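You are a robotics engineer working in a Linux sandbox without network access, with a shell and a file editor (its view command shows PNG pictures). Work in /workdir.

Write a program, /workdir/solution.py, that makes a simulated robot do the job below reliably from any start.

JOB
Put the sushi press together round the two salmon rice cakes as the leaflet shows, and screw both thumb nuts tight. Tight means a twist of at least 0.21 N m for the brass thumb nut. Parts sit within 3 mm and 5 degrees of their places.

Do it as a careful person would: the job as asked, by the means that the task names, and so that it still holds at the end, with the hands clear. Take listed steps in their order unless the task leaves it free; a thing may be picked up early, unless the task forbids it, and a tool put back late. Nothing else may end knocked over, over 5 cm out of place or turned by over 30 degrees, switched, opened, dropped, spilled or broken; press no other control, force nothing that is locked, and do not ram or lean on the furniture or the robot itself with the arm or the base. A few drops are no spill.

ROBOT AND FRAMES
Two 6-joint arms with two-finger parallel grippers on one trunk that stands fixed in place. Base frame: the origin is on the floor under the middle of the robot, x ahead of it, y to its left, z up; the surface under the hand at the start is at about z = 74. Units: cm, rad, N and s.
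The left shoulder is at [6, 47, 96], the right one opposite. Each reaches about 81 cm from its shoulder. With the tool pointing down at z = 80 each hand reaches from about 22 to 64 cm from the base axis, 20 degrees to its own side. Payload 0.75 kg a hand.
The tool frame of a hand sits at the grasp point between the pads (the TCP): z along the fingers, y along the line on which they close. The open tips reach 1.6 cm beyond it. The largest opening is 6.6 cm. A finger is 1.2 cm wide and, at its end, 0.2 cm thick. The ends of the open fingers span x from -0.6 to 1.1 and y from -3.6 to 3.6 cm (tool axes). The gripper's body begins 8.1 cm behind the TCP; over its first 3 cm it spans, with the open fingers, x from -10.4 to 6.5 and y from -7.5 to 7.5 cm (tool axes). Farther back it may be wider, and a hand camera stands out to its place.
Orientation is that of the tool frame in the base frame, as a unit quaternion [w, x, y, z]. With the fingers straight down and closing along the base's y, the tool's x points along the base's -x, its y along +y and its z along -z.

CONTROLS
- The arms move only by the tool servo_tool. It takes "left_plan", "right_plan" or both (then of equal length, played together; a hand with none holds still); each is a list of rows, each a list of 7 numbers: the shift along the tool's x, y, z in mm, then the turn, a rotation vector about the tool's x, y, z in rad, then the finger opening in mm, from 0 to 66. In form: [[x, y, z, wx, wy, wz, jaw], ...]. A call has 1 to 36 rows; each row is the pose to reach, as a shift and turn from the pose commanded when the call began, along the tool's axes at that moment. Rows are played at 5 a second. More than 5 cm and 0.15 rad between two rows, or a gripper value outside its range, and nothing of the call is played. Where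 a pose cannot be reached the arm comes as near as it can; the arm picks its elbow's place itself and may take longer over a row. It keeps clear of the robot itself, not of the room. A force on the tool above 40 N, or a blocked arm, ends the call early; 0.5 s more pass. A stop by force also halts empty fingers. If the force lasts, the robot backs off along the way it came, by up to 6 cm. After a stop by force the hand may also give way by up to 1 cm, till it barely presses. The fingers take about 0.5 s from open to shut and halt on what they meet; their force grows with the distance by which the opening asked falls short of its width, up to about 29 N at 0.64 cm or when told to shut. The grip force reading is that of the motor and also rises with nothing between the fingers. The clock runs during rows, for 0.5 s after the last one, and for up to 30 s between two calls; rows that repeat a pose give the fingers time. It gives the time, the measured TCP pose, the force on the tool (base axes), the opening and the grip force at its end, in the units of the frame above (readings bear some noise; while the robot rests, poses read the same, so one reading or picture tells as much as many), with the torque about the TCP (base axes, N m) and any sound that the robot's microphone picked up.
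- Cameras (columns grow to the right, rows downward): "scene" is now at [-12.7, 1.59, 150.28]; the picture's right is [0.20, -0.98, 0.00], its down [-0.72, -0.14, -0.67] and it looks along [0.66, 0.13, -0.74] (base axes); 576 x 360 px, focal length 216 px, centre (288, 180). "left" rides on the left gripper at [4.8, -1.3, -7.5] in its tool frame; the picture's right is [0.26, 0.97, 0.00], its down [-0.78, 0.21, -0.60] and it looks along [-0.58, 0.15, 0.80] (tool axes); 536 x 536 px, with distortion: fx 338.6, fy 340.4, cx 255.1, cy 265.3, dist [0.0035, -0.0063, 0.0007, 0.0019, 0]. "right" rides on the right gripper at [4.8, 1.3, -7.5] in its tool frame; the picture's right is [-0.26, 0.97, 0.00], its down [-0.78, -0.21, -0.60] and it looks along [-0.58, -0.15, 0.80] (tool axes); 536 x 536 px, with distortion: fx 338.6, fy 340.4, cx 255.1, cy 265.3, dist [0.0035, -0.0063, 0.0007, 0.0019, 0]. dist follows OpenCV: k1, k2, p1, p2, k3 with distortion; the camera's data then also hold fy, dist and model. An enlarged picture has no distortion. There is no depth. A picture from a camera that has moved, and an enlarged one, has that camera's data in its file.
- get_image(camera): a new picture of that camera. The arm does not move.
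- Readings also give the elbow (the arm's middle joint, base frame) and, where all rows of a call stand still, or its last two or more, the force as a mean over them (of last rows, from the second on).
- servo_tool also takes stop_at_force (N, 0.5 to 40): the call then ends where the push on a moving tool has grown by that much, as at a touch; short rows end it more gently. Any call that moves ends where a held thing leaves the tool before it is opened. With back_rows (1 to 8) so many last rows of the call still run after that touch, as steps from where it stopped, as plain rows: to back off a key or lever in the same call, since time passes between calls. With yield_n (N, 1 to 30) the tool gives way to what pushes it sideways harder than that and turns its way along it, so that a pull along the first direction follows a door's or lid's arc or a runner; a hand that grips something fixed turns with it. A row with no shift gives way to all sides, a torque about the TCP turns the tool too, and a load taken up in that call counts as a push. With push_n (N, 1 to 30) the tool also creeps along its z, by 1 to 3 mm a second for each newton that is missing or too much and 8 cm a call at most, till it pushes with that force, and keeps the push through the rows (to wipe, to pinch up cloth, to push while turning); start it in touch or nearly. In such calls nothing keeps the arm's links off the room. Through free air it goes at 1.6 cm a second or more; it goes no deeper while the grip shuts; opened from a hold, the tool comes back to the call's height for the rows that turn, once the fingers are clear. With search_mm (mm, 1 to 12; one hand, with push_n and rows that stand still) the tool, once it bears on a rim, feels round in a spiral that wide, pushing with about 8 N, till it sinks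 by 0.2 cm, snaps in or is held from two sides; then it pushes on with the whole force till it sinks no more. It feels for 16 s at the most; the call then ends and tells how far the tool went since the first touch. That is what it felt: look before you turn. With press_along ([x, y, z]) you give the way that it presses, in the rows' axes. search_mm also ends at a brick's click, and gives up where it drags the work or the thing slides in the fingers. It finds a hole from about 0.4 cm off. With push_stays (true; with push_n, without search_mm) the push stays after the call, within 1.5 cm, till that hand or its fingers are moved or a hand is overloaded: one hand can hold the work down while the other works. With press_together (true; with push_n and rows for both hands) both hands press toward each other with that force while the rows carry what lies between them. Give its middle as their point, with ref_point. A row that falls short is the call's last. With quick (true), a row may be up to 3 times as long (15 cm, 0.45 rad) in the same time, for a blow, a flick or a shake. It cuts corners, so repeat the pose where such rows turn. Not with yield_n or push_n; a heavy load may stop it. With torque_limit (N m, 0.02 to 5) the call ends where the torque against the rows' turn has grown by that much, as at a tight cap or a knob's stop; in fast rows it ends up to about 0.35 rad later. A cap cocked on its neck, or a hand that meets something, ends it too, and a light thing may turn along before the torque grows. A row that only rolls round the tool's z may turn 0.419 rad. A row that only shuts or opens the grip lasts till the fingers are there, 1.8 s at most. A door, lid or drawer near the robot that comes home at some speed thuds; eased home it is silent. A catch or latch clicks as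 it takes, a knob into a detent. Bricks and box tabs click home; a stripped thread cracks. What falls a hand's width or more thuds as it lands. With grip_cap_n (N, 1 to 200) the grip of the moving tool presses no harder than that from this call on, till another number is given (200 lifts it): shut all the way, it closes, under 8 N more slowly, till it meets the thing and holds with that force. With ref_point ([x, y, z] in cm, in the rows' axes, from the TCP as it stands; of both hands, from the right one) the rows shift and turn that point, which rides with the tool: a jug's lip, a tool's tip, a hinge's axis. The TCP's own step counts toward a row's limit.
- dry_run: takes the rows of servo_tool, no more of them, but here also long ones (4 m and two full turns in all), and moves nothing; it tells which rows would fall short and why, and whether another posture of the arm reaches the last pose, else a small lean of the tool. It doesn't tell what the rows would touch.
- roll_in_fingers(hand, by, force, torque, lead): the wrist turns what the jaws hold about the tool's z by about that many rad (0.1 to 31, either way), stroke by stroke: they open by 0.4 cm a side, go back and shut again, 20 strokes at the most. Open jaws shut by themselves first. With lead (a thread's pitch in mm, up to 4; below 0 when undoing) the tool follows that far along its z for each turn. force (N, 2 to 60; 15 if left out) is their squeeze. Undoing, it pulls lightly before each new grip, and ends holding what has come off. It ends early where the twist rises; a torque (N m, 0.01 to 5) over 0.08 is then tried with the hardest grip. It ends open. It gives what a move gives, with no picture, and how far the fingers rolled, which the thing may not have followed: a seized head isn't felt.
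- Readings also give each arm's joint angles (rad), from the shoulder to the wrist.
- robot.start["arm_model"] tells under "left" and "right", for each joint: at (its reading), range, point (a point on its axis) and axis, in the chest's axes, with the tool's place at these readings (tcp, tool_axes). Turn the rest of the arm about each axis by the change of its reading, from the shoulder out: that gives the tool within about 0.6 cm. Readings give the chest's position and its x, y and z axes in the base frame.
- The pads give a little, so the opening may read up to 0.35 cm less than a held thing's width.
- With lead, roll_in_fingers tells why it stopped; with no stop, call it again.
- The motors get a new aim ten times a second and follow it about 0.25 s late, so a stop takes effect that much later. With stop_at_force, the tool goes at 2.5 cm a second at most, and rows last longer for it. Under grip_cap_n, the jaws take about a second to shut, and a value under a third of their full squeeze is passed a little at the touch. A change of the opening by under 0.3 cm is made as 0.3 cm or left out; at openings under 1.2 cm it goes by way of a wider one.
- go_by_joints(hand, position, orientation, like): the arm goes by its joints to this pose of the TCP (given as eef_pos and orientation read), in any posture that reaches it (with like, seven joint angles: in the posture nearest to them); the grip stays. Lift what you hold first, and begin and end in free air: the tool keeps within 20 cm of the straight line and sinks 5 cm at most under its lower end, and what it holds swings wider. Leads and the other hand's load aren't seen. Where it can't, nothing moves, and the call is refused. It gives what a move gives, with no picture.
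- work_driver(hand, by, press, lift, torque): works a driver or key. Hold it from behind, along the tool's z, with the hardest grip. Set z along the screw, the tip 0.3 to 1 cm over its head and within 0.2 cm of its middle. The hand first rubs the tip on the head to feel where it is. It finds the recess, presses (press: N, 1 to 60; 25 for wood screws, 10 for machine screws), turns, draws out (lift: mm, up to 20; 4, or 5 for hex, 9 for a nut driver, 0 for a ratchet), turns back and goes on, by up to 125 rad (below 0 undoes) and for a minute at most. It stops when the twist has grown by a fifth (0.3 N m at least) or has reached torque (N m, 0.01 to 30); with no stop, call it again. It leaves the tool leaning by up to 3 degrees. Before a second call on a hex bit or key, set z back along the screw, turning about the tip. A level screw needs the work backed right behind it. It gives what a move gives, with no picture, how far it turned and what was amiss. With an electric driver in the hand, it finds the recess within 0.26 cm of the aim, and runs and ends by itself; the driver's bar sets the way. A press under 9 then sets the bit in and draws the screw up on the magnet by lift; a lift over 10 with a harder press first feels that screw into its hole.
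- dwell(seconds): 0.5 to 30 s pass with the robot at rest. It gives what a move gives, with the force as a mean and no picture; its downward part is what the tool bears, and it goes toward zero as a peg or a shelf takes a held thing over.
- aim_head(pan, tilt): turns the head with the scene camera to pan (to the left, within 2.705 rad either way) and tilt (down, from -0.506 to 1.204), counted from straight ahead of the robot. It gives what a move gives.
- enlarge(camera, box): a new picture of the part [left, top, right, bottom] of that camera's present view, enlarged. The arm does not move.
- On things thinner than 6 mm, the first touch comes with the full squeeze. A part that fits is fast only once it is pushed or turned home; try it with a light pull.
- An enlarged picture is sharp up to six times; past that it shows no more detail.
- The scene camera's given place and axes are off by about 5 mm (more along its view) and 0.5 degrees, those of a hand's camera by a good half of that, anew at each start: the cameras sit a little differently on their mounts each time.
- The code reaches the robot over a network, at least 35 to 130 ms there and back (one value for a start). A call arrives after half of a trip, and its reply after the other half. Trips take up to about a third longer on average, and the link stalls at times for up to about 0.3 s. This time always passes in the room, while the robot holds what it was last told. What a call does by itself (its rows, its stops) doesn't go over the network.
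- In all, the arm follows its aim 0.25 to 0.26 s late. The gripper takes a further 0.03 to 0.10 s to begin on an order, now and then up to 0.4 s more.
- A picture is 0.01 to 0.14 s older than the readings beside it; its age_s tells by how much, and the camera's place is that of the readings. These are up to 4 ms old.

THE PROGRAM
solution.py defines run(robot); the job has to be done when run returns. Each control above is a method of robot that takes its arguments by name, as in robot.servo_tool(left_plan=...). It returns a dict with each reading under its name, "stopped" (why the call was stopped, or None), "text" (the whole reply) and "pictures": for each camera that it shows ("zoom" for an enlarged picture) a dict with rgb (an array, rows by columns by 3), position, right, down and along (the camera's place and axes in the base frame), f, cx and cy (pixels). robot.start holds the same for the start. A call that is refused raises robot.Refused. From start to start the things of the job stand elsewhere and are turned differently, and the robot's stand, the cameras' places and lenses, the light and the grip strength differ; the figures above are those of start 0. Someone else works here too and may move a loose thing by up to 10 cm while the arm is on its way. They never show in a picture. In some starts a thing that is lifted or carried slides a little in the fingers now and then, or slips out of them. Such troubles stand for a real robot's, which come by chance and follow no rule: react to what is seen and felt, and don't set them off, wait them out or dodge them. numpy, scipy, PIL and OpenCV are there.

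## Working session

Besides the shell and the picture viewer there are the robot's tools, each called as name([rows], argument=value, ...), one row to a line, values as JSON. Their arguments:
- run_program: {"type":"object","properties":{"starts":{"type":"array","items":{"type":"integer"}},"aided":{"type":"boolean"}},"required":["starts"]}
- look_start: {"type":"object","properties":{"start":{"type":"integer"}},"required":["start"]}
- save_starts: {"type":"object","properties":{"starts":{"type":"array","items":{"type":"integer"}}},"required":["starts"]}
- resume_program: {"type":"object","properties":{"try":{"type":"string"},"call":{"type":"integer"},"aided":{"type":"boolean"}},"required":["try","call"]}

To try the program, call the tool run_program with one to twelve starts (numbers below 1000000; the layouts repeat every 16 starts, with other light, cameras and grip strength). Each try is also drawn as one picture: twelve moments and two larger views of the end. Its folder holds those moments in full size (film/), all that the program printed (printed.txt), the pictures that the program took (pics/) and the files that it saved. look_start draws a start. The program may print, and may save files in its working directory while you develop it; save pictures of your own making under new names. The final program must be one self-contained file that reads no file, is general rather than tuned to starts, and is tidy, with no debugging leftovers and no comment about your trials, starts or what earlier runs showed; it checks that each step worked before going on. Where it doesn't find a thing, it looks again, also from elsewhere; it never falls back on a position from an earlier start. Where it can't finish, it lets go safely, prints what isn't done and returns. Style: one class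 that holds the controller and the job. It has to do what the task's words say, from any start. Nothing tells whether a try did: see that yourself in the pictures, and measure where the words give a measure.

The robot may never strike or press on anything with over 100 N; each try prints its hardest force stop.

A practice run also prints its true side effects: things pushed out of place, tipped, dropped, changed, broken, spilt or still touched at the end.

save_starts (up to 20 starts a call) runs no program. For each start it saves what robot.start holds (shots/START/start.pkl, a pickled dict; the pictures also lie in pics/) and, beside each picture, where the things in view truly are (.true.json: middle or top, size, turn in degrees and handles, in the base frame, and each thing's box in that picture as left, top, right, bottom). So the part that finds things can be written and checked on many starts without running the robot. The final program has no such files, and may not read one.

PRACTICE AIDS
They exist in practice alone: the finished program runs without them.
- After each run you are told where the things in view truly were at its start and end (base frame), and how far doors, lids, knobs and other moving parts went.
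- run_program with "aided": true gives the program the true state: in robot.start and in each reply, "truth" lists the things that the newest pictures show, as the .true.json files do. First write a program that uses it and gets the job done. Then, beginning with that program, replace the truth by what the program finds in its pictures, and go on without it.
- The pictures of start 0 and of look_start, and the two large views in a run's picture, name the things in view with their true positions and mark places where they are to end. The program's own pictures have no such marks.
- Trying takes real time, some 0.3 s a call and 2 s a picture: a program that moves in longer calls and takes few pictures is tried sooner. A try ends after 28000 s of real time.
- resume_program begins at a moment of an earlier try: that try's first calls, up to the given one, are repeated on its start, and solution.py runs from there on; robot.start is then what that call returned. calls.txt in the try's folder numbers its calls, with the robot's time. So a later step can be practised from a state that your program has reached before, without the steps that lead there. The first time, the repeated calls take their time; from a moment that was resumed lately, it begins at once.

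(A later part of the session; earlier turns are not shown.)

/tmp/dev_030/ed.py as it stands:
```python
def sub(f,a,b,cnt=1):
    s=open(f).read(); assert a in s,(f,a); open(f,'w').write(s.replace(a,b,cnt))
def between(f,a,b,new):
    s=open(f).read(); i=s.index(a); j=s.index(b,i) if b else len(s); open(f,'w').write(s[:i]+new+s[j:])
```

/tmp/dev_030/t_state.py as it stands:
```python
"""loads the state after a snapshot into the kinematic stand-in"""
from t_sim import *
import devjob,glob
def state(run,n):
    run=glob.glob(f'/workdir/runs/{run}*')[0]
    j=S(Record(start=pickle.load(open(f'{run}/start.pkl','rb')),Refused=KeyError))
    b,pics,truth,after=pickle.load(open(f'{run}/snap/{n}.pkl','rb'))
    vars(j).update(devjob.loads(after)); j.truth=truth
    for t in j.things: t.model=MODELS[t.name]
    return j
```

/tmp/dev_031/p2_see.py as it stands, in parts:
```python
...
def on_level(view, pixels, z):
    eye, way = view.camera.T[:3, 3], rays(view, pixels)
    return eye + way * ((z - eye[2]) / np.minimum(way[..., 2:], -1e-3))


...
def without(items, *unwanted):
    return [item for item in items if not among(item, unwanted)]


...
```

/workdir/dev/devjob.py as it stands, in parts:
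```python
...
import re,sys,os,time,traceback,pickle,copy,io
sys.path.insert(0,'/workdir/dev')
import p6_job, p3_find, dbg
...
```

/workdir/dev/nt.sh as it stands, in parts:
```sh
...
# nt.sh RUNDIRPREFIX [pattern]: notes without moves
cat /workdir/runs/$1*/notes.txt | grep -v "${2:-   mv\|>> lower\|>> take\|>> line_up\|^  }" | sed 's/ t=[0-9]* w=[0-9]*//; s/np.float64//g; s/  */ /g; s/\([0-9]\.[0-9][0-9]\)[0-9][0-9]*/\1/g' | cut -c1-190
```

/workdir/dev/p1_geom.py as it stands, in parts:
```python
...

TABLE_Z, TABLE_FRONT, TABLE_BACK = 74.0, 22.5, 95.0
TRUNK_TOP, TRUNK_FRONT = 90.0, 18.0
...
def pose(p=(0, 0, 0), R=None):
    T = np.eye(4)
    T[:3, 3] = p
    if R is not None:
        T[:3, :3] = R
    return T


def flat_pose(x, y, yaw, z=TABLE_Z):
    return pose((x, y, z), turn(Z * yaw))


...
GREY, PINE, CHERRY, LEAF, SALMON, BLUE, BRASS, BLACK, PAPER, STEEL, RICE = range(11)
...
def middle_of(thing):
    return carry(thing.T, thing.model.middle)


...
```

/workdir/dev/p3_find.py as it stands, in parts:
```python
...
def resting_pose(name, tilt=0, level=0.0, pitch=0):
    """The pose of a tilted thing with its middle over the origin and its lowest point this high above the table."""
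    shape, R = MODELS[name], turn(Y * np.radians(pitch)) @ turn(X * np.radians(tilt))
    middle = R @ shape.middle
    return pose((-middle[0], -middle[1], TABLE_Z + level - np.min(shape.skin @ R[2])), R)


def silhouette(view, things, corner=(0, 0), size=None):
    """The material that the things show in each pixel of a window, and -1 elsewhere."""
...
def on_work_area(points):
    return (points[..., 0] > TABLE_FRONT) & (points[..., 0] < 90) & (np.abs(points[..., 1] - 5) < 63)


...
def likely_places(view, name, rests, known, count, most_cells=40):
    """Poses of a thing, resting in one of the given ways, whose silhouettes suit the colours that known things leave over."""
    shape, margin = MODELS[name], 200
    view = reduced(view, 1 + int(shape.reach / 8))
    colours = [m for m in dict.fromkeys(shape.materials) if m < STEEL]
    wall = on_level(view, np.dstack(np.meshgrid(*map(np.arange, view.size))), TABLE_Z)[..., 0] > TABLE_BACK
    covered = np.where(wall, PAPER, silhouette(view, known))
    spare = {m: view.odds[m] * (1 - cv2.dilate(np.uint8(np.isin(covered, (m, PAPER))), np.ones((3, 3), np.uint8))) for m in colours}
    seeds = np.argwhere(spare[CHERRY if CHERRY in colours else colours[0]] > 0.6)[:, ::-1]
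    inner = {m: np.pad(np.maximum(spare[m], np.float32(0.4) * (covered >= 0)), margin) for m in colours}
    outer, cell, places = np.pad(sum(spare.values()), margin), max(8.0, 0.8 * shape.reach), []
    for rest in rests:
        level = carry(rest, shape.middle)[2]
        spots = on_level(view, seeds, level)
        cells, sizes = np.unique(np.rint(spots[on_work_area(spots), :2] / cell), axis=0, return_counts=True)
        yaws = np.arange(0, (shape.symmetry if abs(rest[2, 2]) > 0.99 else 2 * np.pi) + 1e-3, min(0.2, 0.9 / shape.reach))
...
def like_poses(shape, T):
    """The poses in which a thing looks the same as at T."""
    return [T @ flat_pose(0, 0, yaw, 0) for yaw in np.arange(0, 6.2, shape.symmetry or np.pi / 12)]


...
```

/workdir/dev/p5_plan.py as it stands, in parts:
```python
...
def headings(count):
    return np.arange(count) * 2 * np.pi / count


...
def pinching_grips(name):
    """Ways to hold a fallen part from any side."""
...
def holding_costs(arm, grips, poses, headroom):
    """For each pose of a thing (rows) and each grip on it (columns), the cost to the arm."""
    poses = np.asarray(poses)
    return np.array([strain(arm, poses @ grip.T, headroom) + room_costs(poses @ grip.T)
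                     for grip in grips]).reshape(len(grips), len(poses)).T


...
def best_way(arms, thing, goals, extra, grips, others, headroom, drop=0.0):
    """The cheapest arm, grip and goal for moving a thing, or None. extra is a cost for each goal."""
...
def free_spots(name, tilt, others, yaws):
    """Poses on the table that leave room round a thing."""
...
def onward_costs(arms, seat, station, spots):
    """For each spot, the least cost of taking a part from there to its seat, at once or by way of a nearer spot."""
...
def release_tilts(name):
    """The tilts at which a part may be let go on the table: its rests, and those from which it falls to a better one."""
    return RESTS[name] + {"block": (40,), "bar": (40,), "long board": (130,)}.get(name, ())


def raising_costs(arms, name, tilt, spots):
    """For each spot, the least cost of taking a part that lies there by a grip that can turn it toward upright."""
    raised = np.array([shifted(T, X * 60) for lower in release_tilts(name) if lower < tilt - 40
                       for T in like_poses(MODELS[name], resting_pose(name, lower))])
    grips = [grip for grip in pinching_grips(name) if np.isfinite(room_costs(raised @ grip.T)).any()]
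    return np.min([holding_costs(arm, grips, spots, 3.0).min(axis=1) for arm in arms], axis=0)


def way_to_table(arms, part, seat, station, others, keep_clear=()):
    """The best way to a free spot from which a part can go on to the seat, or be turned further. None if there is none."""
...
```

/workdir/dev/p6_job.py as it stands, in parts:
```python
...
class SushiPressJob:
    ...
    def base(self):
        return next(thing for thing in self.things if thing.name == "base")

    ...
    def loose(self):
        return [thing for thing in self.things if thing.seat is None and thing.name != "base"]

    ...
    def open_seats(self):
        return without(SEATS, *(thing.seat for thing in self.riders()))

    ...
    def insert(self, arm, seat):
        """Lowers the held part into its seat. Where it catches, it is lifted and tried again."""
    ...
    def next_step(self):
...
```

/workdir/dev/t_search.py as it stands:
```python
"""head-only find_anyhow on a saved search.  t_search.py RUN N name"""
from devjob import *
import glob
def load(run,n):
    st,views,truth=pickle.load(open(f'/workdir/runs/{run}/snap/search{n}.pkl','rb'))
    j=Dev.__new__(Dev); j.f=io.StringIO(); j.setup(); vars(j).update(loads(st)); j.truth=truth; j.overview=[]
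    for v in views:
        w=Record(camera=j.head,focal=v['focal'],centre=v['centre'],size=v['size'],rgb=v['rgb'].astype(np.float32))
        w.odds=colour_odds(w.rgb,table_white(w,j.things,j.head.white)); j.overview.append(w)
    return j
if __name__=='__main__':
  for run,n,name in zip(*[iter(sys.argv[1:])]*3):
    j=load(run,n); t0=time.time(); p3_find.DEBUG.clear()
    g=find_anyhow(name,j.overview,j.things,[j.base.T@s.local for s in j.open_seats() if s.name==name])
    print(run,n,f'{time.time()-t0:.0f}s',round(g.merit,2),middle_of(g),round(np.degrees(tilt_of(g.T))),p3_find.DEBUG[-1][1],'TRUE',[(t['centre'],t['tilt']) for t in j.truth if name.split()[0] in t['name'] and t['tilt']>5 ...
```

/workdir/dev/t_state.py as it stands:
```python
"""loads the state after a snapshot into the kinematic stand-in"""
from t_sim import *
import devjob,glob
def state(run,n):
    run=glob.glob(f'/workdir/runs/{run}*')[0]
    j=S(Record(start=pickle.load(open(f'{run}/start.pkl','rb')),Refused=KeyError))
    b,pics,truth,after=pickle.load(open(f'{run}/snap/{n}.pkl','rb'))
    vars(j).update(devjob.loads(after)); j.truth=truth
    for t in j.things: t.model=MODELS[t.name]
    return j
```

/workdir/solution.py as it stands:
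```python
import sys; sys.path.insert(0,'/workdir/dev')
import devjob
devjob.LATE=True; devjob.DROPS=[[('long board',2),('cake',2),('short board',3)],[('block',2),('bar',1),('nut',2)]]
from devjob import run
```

View /tmp/m.png

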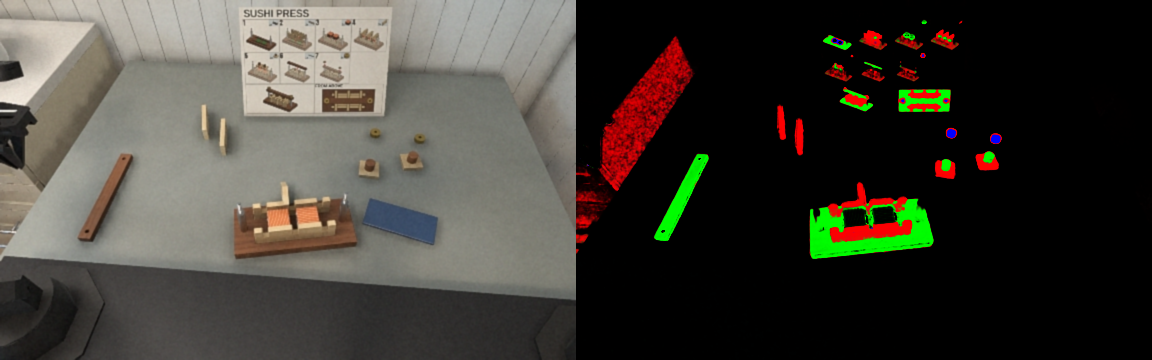

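```bash
cd /workdir/dev; cat > /tmp/e6.py <<'EOF'
import sys; sys.path.insert(0,'/workdir/dev')
from ed import *
sub('p1_geom.py','TABLE_Z, TABLE_FRONT, TABLE_BACK = 74.0, 22.5, 95.0','TABLE_Z, TABLE_FRONT, TABLE_BACK, TABLE_SIDE = 74.0, 22.5, 95.0, 66.0')
sub('p3_find.py','''    wall = on_level(view, np.dstack(np.meshgrid(*map(np.arange, view.size))), TABLE_Z)[..., 0] > TABLE_BACK
    covered = np.where(wall, PAPER, silhouette(view, known))
''','''    ground = on_level(view, np.dstack(np.meshgrid(*map(np.arange, view.size))), TABLE_Z)
    surroundings = np.any(np.abs(ground[..., :2]) > (TABLE_BACK, TABLE_SIDE), axis=-1)
    covered = np.where(surroundings, PAPER, silhouette(view, known))
''')
sub('p3_find.py','''(points[..., 0] < 90) & (np.abs(points[..., 1] - 5) < 63)''','''(points[..., 0] < TABLE_BACK - 5) & (np.abs(points[..., 1]) < TABLE_SIDE)''')
sub('p3_find.py','''    """Poses of a thing, resting in one of the given ways, whose silhouettes suit the colours that known things leave over."""''','''    """Poses of a thing, resting in one of the given ways, whose silhouettes suit the colours that known things leave over.

    The printed leaflet and the table's surroundings may show any colour, so they count neither for nor against a pose.
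    """''')
EOF
python3 /tmp/e6.py; L=$(cd ../runs; for d in 035_start3[24679] 035_start38 035_start41 035_start20[3456]; do grep ">> search .* False" $d/notes.txt | head -3 | sed "s/^\[\([0-9]*\) .*>> search \(.*\) False/$d|\1|\2/"; done); echo "$L" | wc -l; echo "$L" | awk 'NR%2==0' | tr '|\n' '\0\0' > /tmp/a1;  echo "$L" | awk 'NR%2==1' | tr '|\n' '\0\0' > /tmp/a2; (timeout 550 xargs -0 -a /tmp/a1 ./py t_search.py > /tmp/h1.txt 2>&1 &); timeout 550 xargs -0 -a /tmp/a2 ./py t_search.py > /tmp/h2.txt 2>&1; sleep 15; cat /tmp/h1.txt /tmp/h2.txt | sed 's/np.float64//g' | sort | cut -c1-210
```

```text
28
035_start203 203 0s 0.83 [31.85 -2.37 77.94] 1 [(0.83, 1), (0.0, 0)] TRUE []
035_start203 558 3s 0.82 [36.76 -5.35 82.5 ] 1 [(0.82, 1), (0.81, 1), (0.81, 2), (0.78, 4)] TRUE []
035_start203 678 1s 0.98 [49.68 46.01 74.79] 0 [] TRUE []
035_start204 34 1s 0.99 [40.85  5.2  74.79] 0 [] TRUE []
035_start205 238 2s 1.0 [28.35 -5.42 80.95] 63 [(1.0, 63), (1.0, 90), (0.95, 102), (0.92, 98)] TRUE []
035_start205 34 1s 0.98 [39.97 12.38 75.5 ] 90 [] TRUE [([40.9, 12.2, 75.5], 90)]
035_start206 207 1s 0.89 [26.82 -5.23 83.63] 64 [(0.89, 64), (0.78, 98), (0.76, 95), (0.74, 99)] TRUE [([31.2, -5.7, 78.7], 90)]
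035_start32 106 1s 1.0 [28.92  0.64 78.25] 0 [(1.0, 0), (0.0, 0)] TRUE []
035_start32 579 2s 0.97 [42.73  6.32 74.79] 0 [] TRUE [([43.0, 6.9, 74.8], 180)]
035_start34 203 35s 0.97 [26.92  6.   77.19] 90 [(0.97, 90), (0.93, 153), (0.92, 151), (0.83, 154)] TRUE [([28.3, 4.7, 77.0], 90), ([38.4, 4.7, 77.0], 90)]
035_start34 208 33s 0.37 [25.88  5.88 79.06] 87 [(0.37, 87), (0.37, 91), (0.34, 72), (0.33, 167)] TRUE [([28.3, 4.7, 77.0], 90), ([38.4, 4.7, 77.0], 90)]
035_start34 213 3s 0.8 [37.33  3.96 79.06] 122 [(0.8, 122), (0.76, 114), (0.72, 61), (0.64, 151)] TRUE [([34.3, 2.5, 78.7], 90)]
035_start36 201 32s 0.91 [37.09  0.96 76.73] 90 [(0.91, 90), (0.89, 91), (0.85, 150), (0.85, 152)] TRUE [([26.3, 1.0, 77.0], 90), ([36.5, 1.2, 77.0], 90)]
035_start36 206 34s 0.9 [26.61  0.79 77.27] 91 [(0.9, 91), (0.85, 150), (0.85, 152), (0.82, 151)] TRUE [([26.3, 1.0, 77.0], 90), ([36.5, 1.2, 77.0], 90)]
035_start36 211 2s 0.98 [30.53 -2.53 78.93] 16 [(0.98, 16), (0.98, 17), (0.98, 17), (0.97, 62)] TRUE [([30.1, -2.3, 78.7], 20)]
035_start37 393 1s 0.96 [46.03 -0.6  74.6 ] 90 [(0.0, 1), (0.0, 1)] TRUE [([45.8, -0.7, 74.6], 90)]
035_start37 917 1s 0.91 [32.05  4.14 81.31] 1 [(0.91, 1)] TRUE []
035_start38 201 0s 0.97 [37.09  4.86 77.92] 1 [(0.97, 1), (0.0, 0)] TRUE []
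035_start38 698 0s 0.8 [41.54 15.9  75.46] 90 [(0.0, 0), (0.0, 0)] TRUE []
035_start39 450 1s 0.86 [44.97  9.68 74.6 ] 90 [(0.0, 1)] TRUE [([45.5, 9.7, 74.6], 90)]
035_start39 663 3s 0.77 [33.09  6.3  82.37] 1 [(0.77, 1), (0.77, 4), (0.75, 1), (0.57, 42)] TRUE []
035_start41 156 1s 0.95 [35.09  1.06 78.22] 0 [(0.95, 0)] TRUE []
035_start41 542 1s 0.9 [32.1   4.42 81.32] 1 [(0.9, 1)] TRUE []
035_start41 571 1s 0.97 [47.99 42.36 74.79] 0 [] TRUE [([47.4, 43.2, 74.8], 180)]
```

```bash
cd /workdir/dev; (./py t_search.py 035_start204 397 'short board' > /tmp/h1.txt 2>&1 &); cat > /tmp/t4.py <<'EOF'
from t_state import *
import glob,os
def last(run,n): return max(k for k in (int(os.path.basename(f)[:-4]) for f in glob.glob(f'/workdir/runs/{run}/snap/[0-9]*.pkl')) if k<=n)
for n in (482,521,581,614,647):
    j=state('035_start205',last('035_start205',n)); part=[t for t in j.loose() if t.name=='cake'][0]
    print(n,middle_of(part),'up axis',part.T[:3,2],'x axis',part.T[:3,0],end=' ')
    others=without(j.things,part); seat=j.open_seats()[0]
    for tilt in (0,):
        spots=free_spots('cake',0,others,np.arange(0,np.pi/2,np.pi/4)); on=onward_costs(j.arms,seat,j.base.T,spots)
        ends=[(T,min(on[i],60)) for i in np.argsort(on)[:300] for T in like_poses(part.model,spots[i])]
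        w=best_way(j.arms,part,*zip(*ends),pinching_grips('cake'),others,3.0)
        print('raise',w and (w.arm.name,w.cost),'pred',raising_costs(j.arms,'cake',90,[part.T]),len(pinching_grips('cake')))
EOF
./py /tmp/t4.py; cat /tmp/h1.txt; grep -B3 -A1 "cannot reach" ../runs/035_start20[56]/notes.txt | cut -c1-220
```

```text
482 [43.88 -3.78 76.36] up axis [-1.   -0.03 -0.  ] x axis [ 0.03 -1.   -0.  ] raise None pred [0.78] 256
521 [43.97 -3.93 76.36] up axis [-1.   -0.01  0.  ] x axis [ 0.01 -1.   -0.  ] raise None pred [0.76] 256
581 [44.11 -3.92 76.36] up axis [-1.   -0.01  0.  ] x axis [ 0.01 -1.    0.  ] raise None pred [0.76] 256
614 [44.04  3.98 76.36] up axis [-1.  0.  0.] x axis [-0. -1.  0.] raise None pred [0.76] 256
647 [44.09  3.97 76.36] up axis [-1.   -0.01  0.  ] x axis [ 0.01 -1.   -0.  ] raise None pred [0.75] 256
../runs/035_start205/notes.txt-[243 t=443 w=1609] search cake 0.775 [33.45 -5.73 79.15] 99.75 [('cake', []), ('cake', [(0.0, 0), (0.0, 0)]), ('cake', [(1.0, 63), (1.0, 90), (0.95, 102), (0.92, 98)]), ('cake', []), ('cake
../runs/035_start205/notes.txt-[243 t=443 w=1616] >> put_down 
../runs/035_start205/notes.txt-[243 t=443 w=1616] >> take 
../runs/035_start205/notes.txt:[243 t=443 w=1616] TROUBLE the left hand cannot reach ['put_down', 'take', 'approach', 'travel', 'move', 'follow', 'commands_for']
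../runs/035_start205/notes.txt-[243 t=443 w=1616] >> free_hand right
--
../runs/035_start206/notes.txt-[212 t=392 w=1496] search cake 0.648 [33.15 -5.69 78.77] 87.408 [('cake', []), ('cake', [(0.0, 0), (0.0, 0)]), ('cake', [(0.89, 64), (0.78, 98), (0.77, 119), (0.74, 100)]), ('cake', []), ('
../runs/035_start206/notes.txt-[212 t=392 w=1502] >> put_down 
../runs/035_start206/notes.txt-[212 t=392 w=1502] >> take 
../runs/035_start206/notes.txt:[212 t=392 w=1502] TROUBLE the left hand cannot reach ['put_down', 'take', 'approach', 'travel', 'move', 'follow', 'commands_for']
../runs/035_start206/notes.txt-[212 t=392 w=1502] >> free_hand right
```

```bash
cd /workdir/dev; cat /tmp/h1.txt | cut -c1-200; cat t_fallen.py; cat > /tmp/e7.py <<'EOF'
import sys; sys.path.insert(0,'/workdir/dev')
from ed import *
between('p5_plan.py','def raising_costs(','def way_to_table(','''def raising_costs(arms, name, tilt, spots):
    """For each spot, the least cost of taking a part that lies there and setting it down nearer to upright."""
    rests = [T for lower in release_tilts(name) if lower < tilt - 40 for T in like_poses(MODELS[name], resting_pose(name, lower))]
    costs = []
    for arm in arms:
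        raised = [flat_pose(44, 26 * arm.side, yaw, 0) @ T for yaw in headings(12) for T in rests]
        leaving = holding_costs(arm, pinching_grips(name), raised, 3.0).min(axis=0)
        grips = [grip for grip, cost in zip(pinching_grips(name), leaving) if cost < np.inf]
        costs.append((holding_costs(arm, grips, spots, 3.0) + leaving[leaving < np.inf] / 2).min(axis=1, initial=np.inf))
    return np.min(costs, axis=0)


''')
EOF
python3 /tmp/e7.py; cat > /tmp/t5.py <<'EOF'
from t_state import *
j=state('035_start205',482); j.search=lambda *a,**k:False
for _ in range(4): j.next_step()
EOF
timeout 300 ./py /tmp/t5.py
```

```text
from t_sim import *
l=int(sys.argv[1])
rng=np.random.default_rng(l)
for name,done in [x for x in (('long board',0),('short board',4),('cake',2),('block',7),('bar',9),('nut',10)) if x[0][:2] in sys.argv[2]]:
  for tilt in RESTS[name][1:]:
    j=new(l); t0=time.time()
    bar=[t for t in j.things if t.name=='bar'][0]; bar.T=flat_pose(46,54,0)
    j.base.T=flat_pose(32,2,-np.pi/2)
    for s in SEATS[:done]:
        t=[t for t in j.loose() if t.name==s.name][0]; t.seat=s; t.T=j.base.T@s.local; t.tight=s.name=='nut'
    t=[t for t in j.loose() if t.name==name][0]
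    for _ in range(200):
        T=flat_pose(*(t.T[:2,3]+rng.normal(0,5,2)),rng.uniform(0,6.3),0)@resting_pose(name,tilt)
        if gap_between(bulk([new_thing(name,T)]),np.eye(4),bulk(without(j.things,t)),2,False)>0.5: break
    t.T=T; print(f'\n{name} {tilt} at',T[:2,3],end=' ')
    for _ in range(8):
        if t.seat is None and not j.attempt(j.next_step): j.clear_hands(); j.troubles+=1
        if j.troubles>1: break
    print('OK' if t.seat else 'FAIL',f'{time.time()-t0:.0f}s',end='',flush=True)
[cake r c=17.9 90->90 w4.7+1.8 tool 17->17] [cake r c=19.9 90->90 w4.7+1.8 tool 17->17] [cake r c=19.9 90->90 w4.7+1.8 tool -23->-23] [cake r c=4.7 90->0 w4.7+1.8 tool -51->39] 
```

```bash
cd /workdir/dev; (timeout 560 ./py t_fallen.py 3 lo,sh,ca,bl,ba,nu > /tmp/f1.txt 2>&1 &); timeout 560 ./py t_fallen.py 10 nu,ba,bl,ca,sh,lo > /tmp/f2.txt 2>&1; sleep 5; cat /tmp/h1.txt | cut -c1-200; cat /tmp/f1.txt /tmp/f2.txt | sed 's/ w[0-9.+]* tool//g' | cut -c1-260
```

```text
035_start204 397 29s 0.33 [34.38  6.62 84.51] 155 [(0.33, 155), (0.3, 169), (0.3, 10), (0.27, 161)] TRUE [([40.4, 8.1, 79.2], 46)]

035_start206 202 41s 0.94 [27.76 -0.03 78.55] 12 [(0.94, 12), (0.94, 12), (0.93, 12), (0.82, 136)] TRUE [([27.5, 0.0, 78.3], 13)]
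035_start206 259 50s 0.92 [25.85 -0.04 78.54] 150 [(0.92, 150), (0.91, 152), (0.88, 151), (0.67, 90)] TRUE [([26.3, 0.0, 77.0], 90)]

long board 90 at [35.8 22. ] lon l 0.9+1.8; [long board l c=5.6 90->0 34->-56] lon l 0.0+1.8; OK 11s
long board 180 at [29.5 25.3] lon l 0.9+1.8; [long board l c=22.7 180->130 -17->-52] [long board l c=6.0 90->0 -39->51] lon l 0.6+1.8; OK 15s
short board 90 at [81.3 41.4] sho l 0.3+1.8; sho l 2.3+1.8; [short board l c=23.4 90->90 39->39] [short board l c=9.0 90->0 -34->56] sho l 0.4+1.8; OK 13s
short board 180 at [63. 39.] sho l 0.3+1.8; sho l 2.3+1.8; [short board l c=31.1 180->90 -34->56] [short board l c=8.0 90->0 -34->56] sho l 0.2+1.8; OK 15s
cake 90 at [ 44.5 -17.1] cak r 2.4+1.8; [cake r c=17.9 90->90 -6->-6] [cake r c=4.3 90->0 -51->39] cak r 1.1+1.8; OK 11s
cake 180 at [ 25.7 -15.7] cak r 2.4+1.8; [cake r c=19.9 180->90 -39->51] [cake l c=4.0 90->0 45->-45] cak l 1.4+1.8; OK 10s
block 90 at [ 47.5 -17.1] blo r 0.9+1.8; [block r c=5.0 90->0 -34->56] blo r 0.2+1.8; OK 6s
block 118 at [ 59.6 -11.1] blo r 0.9+1.8; [block r c=37.8 118->118 34->34] [block l c=11.2 118->40 45->-33] blo l 0.2+1.8; OK 8s
block 180 at [ 56.6 -18.8] blo r 0.9+1.8; [block r c=18.8 180->90 39->-51] [block r c=7.4 90->40 6->-44] blo r 0.1+1.8; OK 9s
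bar 90 at [39.3 55.9] [bar l c=7.3 90->40 -28->-55] bar l 0.2+1.8; OK 2s
nut 90 at [ 69.2 -18.2] [nut r c=1.3 0->0 23->23] nut r 0.1+1.8; [nut r c=19.6 90->90 48->39] [nut l c=2.0 90->0 52->-45] nut l 0.0+1.8; OK 9s
nut 180 at [54.3 -9.5] [nut r c=1.3 0->0 23->23] nut r 0.1+1.8; [nut r c=19.0 180->90 45->-47] [nut l c=2.7 90->0 47->-45] nut l 0.0+1.8; OK 14s
long board 90 at [40.2 34.1] lon l 0.6+1.8; [long board l c=5.8 90->0 34->-56] lon l 0.0+1.8; OK 12s
long board 180 at [41.3 32.8] lon l 0.6+1.8; [long board l c=22.3 180->130 -39->-60] [long board l c=5.8 90->0 -39->51] lon l 0.0+1.8; OK 19s
short board 90 at [59.8 38.7] sho l 0.3+1.8; sho l 2.2+1.8; [short board l c=14.3 90->0 -34->56] sho l 0.1+1.8; OK 10s
short board 180 at [62.5 39.3] sho l 0.3+1.8; sho l 2.2+1.8; [short board l c=33.9 180->180 17->17] [short board l c=21.3 180->90 45->-45] [short board l c=8.2 90->0 -34->56] sho l 0.3+1.8; OK 22s
cake 90 at [ 28.7 -18.2] cak r 2.4+1.8; [cake r c=18.0 90->90 0->0] [cake r c=4.4 90->0 -51->39] cak r 1.1+1.8; OK 11s
cake 180 at [ 29.6 -22.4] cak r 2.4+1.8; [cake r c=18.8 180->90 -45->45] [cake l c=4.0 90->0 45->-45] cak l 1.4+1.8; OK 8s
block 90 at [ 46.8 -16.5] blo r 0.9+1.8; [block r c=8.7 90->40 -11->39] blo r 1.4+1.8; OK 5s
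block 118 at [ 47.7 -14. ] blo r 0.9+1.8; [block r c=12.0 118->40 -17->61] blo r 0.4+1.8; OK 6s
block 180 at [ 50.9 -19. ] blo r 0.9+1.8; [block r c=18.3 180->90 39->-51] blo r 5.2+1.8; OK 5s
bar 90 at [47.7 61.9] [bar l c=7.5 90->40 -28->-55] bar l 0.1+1.8; OK 2s
nut 90 at [ 63.  -11.8] [nut r c=5.6 0->0 40->40] nut r 0.1+1.8; [nut r c=18.7 90->90 39->39] [nut l c=2.0 90->0 52->-45] nut l 0.0+1.8; OK 9s
nut 180 at [ 57.1 -16.3] [nut r c=5.6 0->0 40->40] nut r 0.1+1.8; [nut r c=19.0 180->90 45->-47] [nut r c=3.8 90->0 -47->45] nut l 0.3+1.8; OK 15s
```

```bash
cd /workdir; cat dev/build.py; dev/py dev/build.py; wc -l solution.py; grep -n "DEV\|DEBUG\|note(\|open(\|truth" solution.py; python3 -m pyflakes solution.py 2>&1 | head; awk 'length>130' solution.py | wc -l; awk '{print length}' solution.py | sort -n | tail -3; python3 - <<'EOF'
import ast,re
s=open('/workdir/solution.py').read(); t=ast.parse(s)
names=set()
for n in ast.walk(t):
    if isinstance(n,(ast.FunctionDef,ast.ClassDef)): names.add(n.name)
for n in t.body:
    if isinstance(n,ast.Assign):
        for x in ast.walk(n.targets[0]):
            if isinstance(x,ast.Name): names.add(x.id)
print([n for n in names if len(re.findall(r'\b'+n+r'\b',s))<2])
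EOF
```

```text
"""concatenates p1..p6 into one file, without the DEV lines"""
import glob,re,sys
text=''
for f in sorted(glob.glob('/workdir/dev/p[1-6]_*.py')):
    part=''.join(l for l in open(f) if not l.rstrip().endswith('# DEV')).strip('\n')
    text+=part+'\n\n\n'
text=re.sub(r'\n{4,}','\n\n\n',text).rstrip('\n')+'\n'
open(sys.argv[1] if len(sys.argv)>1 else '/workdir/solution.py','w').write(text)
print(text.count('\n'),'lines')
2019 lines
2019 solution.py
864:    """Where the tool is believed to be in truth, now or at the joint readings q."""
python3.13: No module named pyflakes
10
133
133
135
['__init__']
```

```bash
cd /workdir; grep -h -o "sound[^|]*\|heard[^|]*" runs/0{28,29,31,35}*/notes.txt | sed 's/[0-9.]\+/#/g' | sort | uniq -c | sort -rn | head; for d in runs/035* runs/028*; do awk '/\] turn /{l=$NF; p=pl; pl=$NF} /\] (scan|TROUBLE)/{ if(l!="") printf "%s>%s ", p, l; l=""}' $d/notes.txt; echo -n "| "; done; echo; grep -n '.\{131,\}' dev/p[1-6]*.py | grep -v DEV
```

```text
     24 heard: thud
      3 heard: thud 
      1 heard: thud, thud
0.295>0.347 -0.019>0.337 | | | -0.09>0.46 0.081>0.329 | 0.271>0.352 0.118>0.38 | 0.306>0.321 -0.05>0.443 | 0.18>0.346 -0.052>-0.078 -0.019>-0.033 -0.021>-0.047 | 0.192>0.343 0.01>0.418 | 0.172>0.367 0.202>0.375 | 0.242>0.331 0.069>0.448 | 0.141>0.34 0.012>0.523 | 0.086>0.339 0.014>0.322 | 0.251>0.397 0.285>0.401 | 0.142>0.343 0.07>0.336 | 0.285>0.316 -0.105>0.361 | -0.064>0.313 0.099>0.427 | 0.28>0.35 0.258>0.318 | 0.207>0.381 0.226>0.315 | 0.115>0.333 0.26>0.36 | 0.289>0.369 0.045>0.44 | 0.261>0.345 0.179>0.369 | 0.143>0.349 0.054>0.386 | 0.062>0.348 0.093>0.348 | 0.04>0.345 | 
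dev/p1_geom.py:250:                 + mark_edges(ring(0, 0.4, 16), NUT_HEIGHT, BRASS, BRASS) + mark_edges(ring(0, 0.4, 16), 0, BRASS, BRASS, -Z), 0.0)
dev/p3_find.py:54:    spare = {m: view.odds[m] * (1 - cv2.dilate(np.uint8(np.isin(covered, (m, PAPER))), np.ones((3, 3), np.uint8))) for m in colours}
dev/p4_arm.py:120:    cost = (np.maximum(stretch - 53, 0) / 3.5) ** 2 + (twist / 1.7) ** 4 + (roll / 1.3) ** 4 + (np.maximum(0.6 - bend, 0) / 0.2) ** 2
dev/p5_plan.py:54:    "short board": new_grips(BOARD_THICKNESS, [(0, 3.2, 0), (-1.4, 3.2, 0.6), (-2.8, 3.2, 2), (-4.8, 3.5, 20)], headings(2), TILTS),
dev/p5_plan.py:90:        T = pose(point, np.c_[across, side * line, np.cross(across, side * line)]) @ tool_pose(np.zeros(3), 0, tilt, PAD + 0.2 * Z)
dev/p5_plan.py:169:        seat.costs = np.array([[grip.cost + tightness(gap_between(eased, shifted(T @ grip.T, Z * seat.drop), fixed, 0.7, False), 0.7)
dev/p5_plan.py:254:        path = np.array([start] + line_of_poses([start, nudged(start, whole * [0.5, across, 0, 0, 0, swing]), station], 1.0, 0.05))
dev/p6_job.py:212:        return [freedom(self.group_of(thing), middle_of(thing), on_table(shift, swing)) for thing in subjects if thing.seat is None]
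dev/p6_job.py:247:        self.overview = [self.picture(self.head, self.head, self.things, np.array(list(product(area[:2], area[2:], (TABLE_Z, 82)))))
dev/p6_job.py:295:        doubtful = [thing for thing in without(self.things, self.base, *self.safe_riders()) if thing.seen > 20 and thing.support < 0.8]
```

```bash
cd /workdir; ls dev; wc -l dev/p*.py solution.py; awk 'length>130 {print FILENAME": "FNR": "length}' dev/p*.py
```

```text
D.pkl
__pycache__
build.py
colfit.py
colours.pkl
dbg.py
devjob.py
dim2.py
dimfit.py
ed.py
lib0.py
mont.py
nt.sh
old
p1_geom.py
p2_see.py
p3_find.py
p4_arm.py
p5_plan.py
p6_job.py
py
rep.sh
res.sh
t_acc.py
t_col.py
t_fallen.py
t_final.py
t_find.py
t_home.py
t_lag.py
t_map.py
t_plan.py
t_search.py
t_sim.py
t_state.py
t_sup.py
t_tip.py
x_an.py
x_c2.py
x_c3.py
x_c4.py
x_c5.py
x_cake.py
x_nut.py
x_step.py
x_truth.py
   328 dev/p1_geom.py
   328 dev/p2_see.py
   156 dev/p3_find.py
   134 dev/p4_arm.py
   310 dev/p5_plan.py
   771 dev/p6_job.py
  2019 solution.py
  4046 total
dev/p1_geom.py: 250: 131
dev/p3_find.py: 54: 132
dev/p3_find.py: 133: 149
dev/p4_arm.py: 120: 133
dev/p5_plan.py: 54: 132
dev/p5_plan.py: 90: 131
dev/p5_plan.py: 169: 133
dev/p5_plan.py: 254: 131
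dev/p6_job.py: 212: 132
dev/p6_job.py: 247: 132
dev/p6_job.py: 295: 135
```

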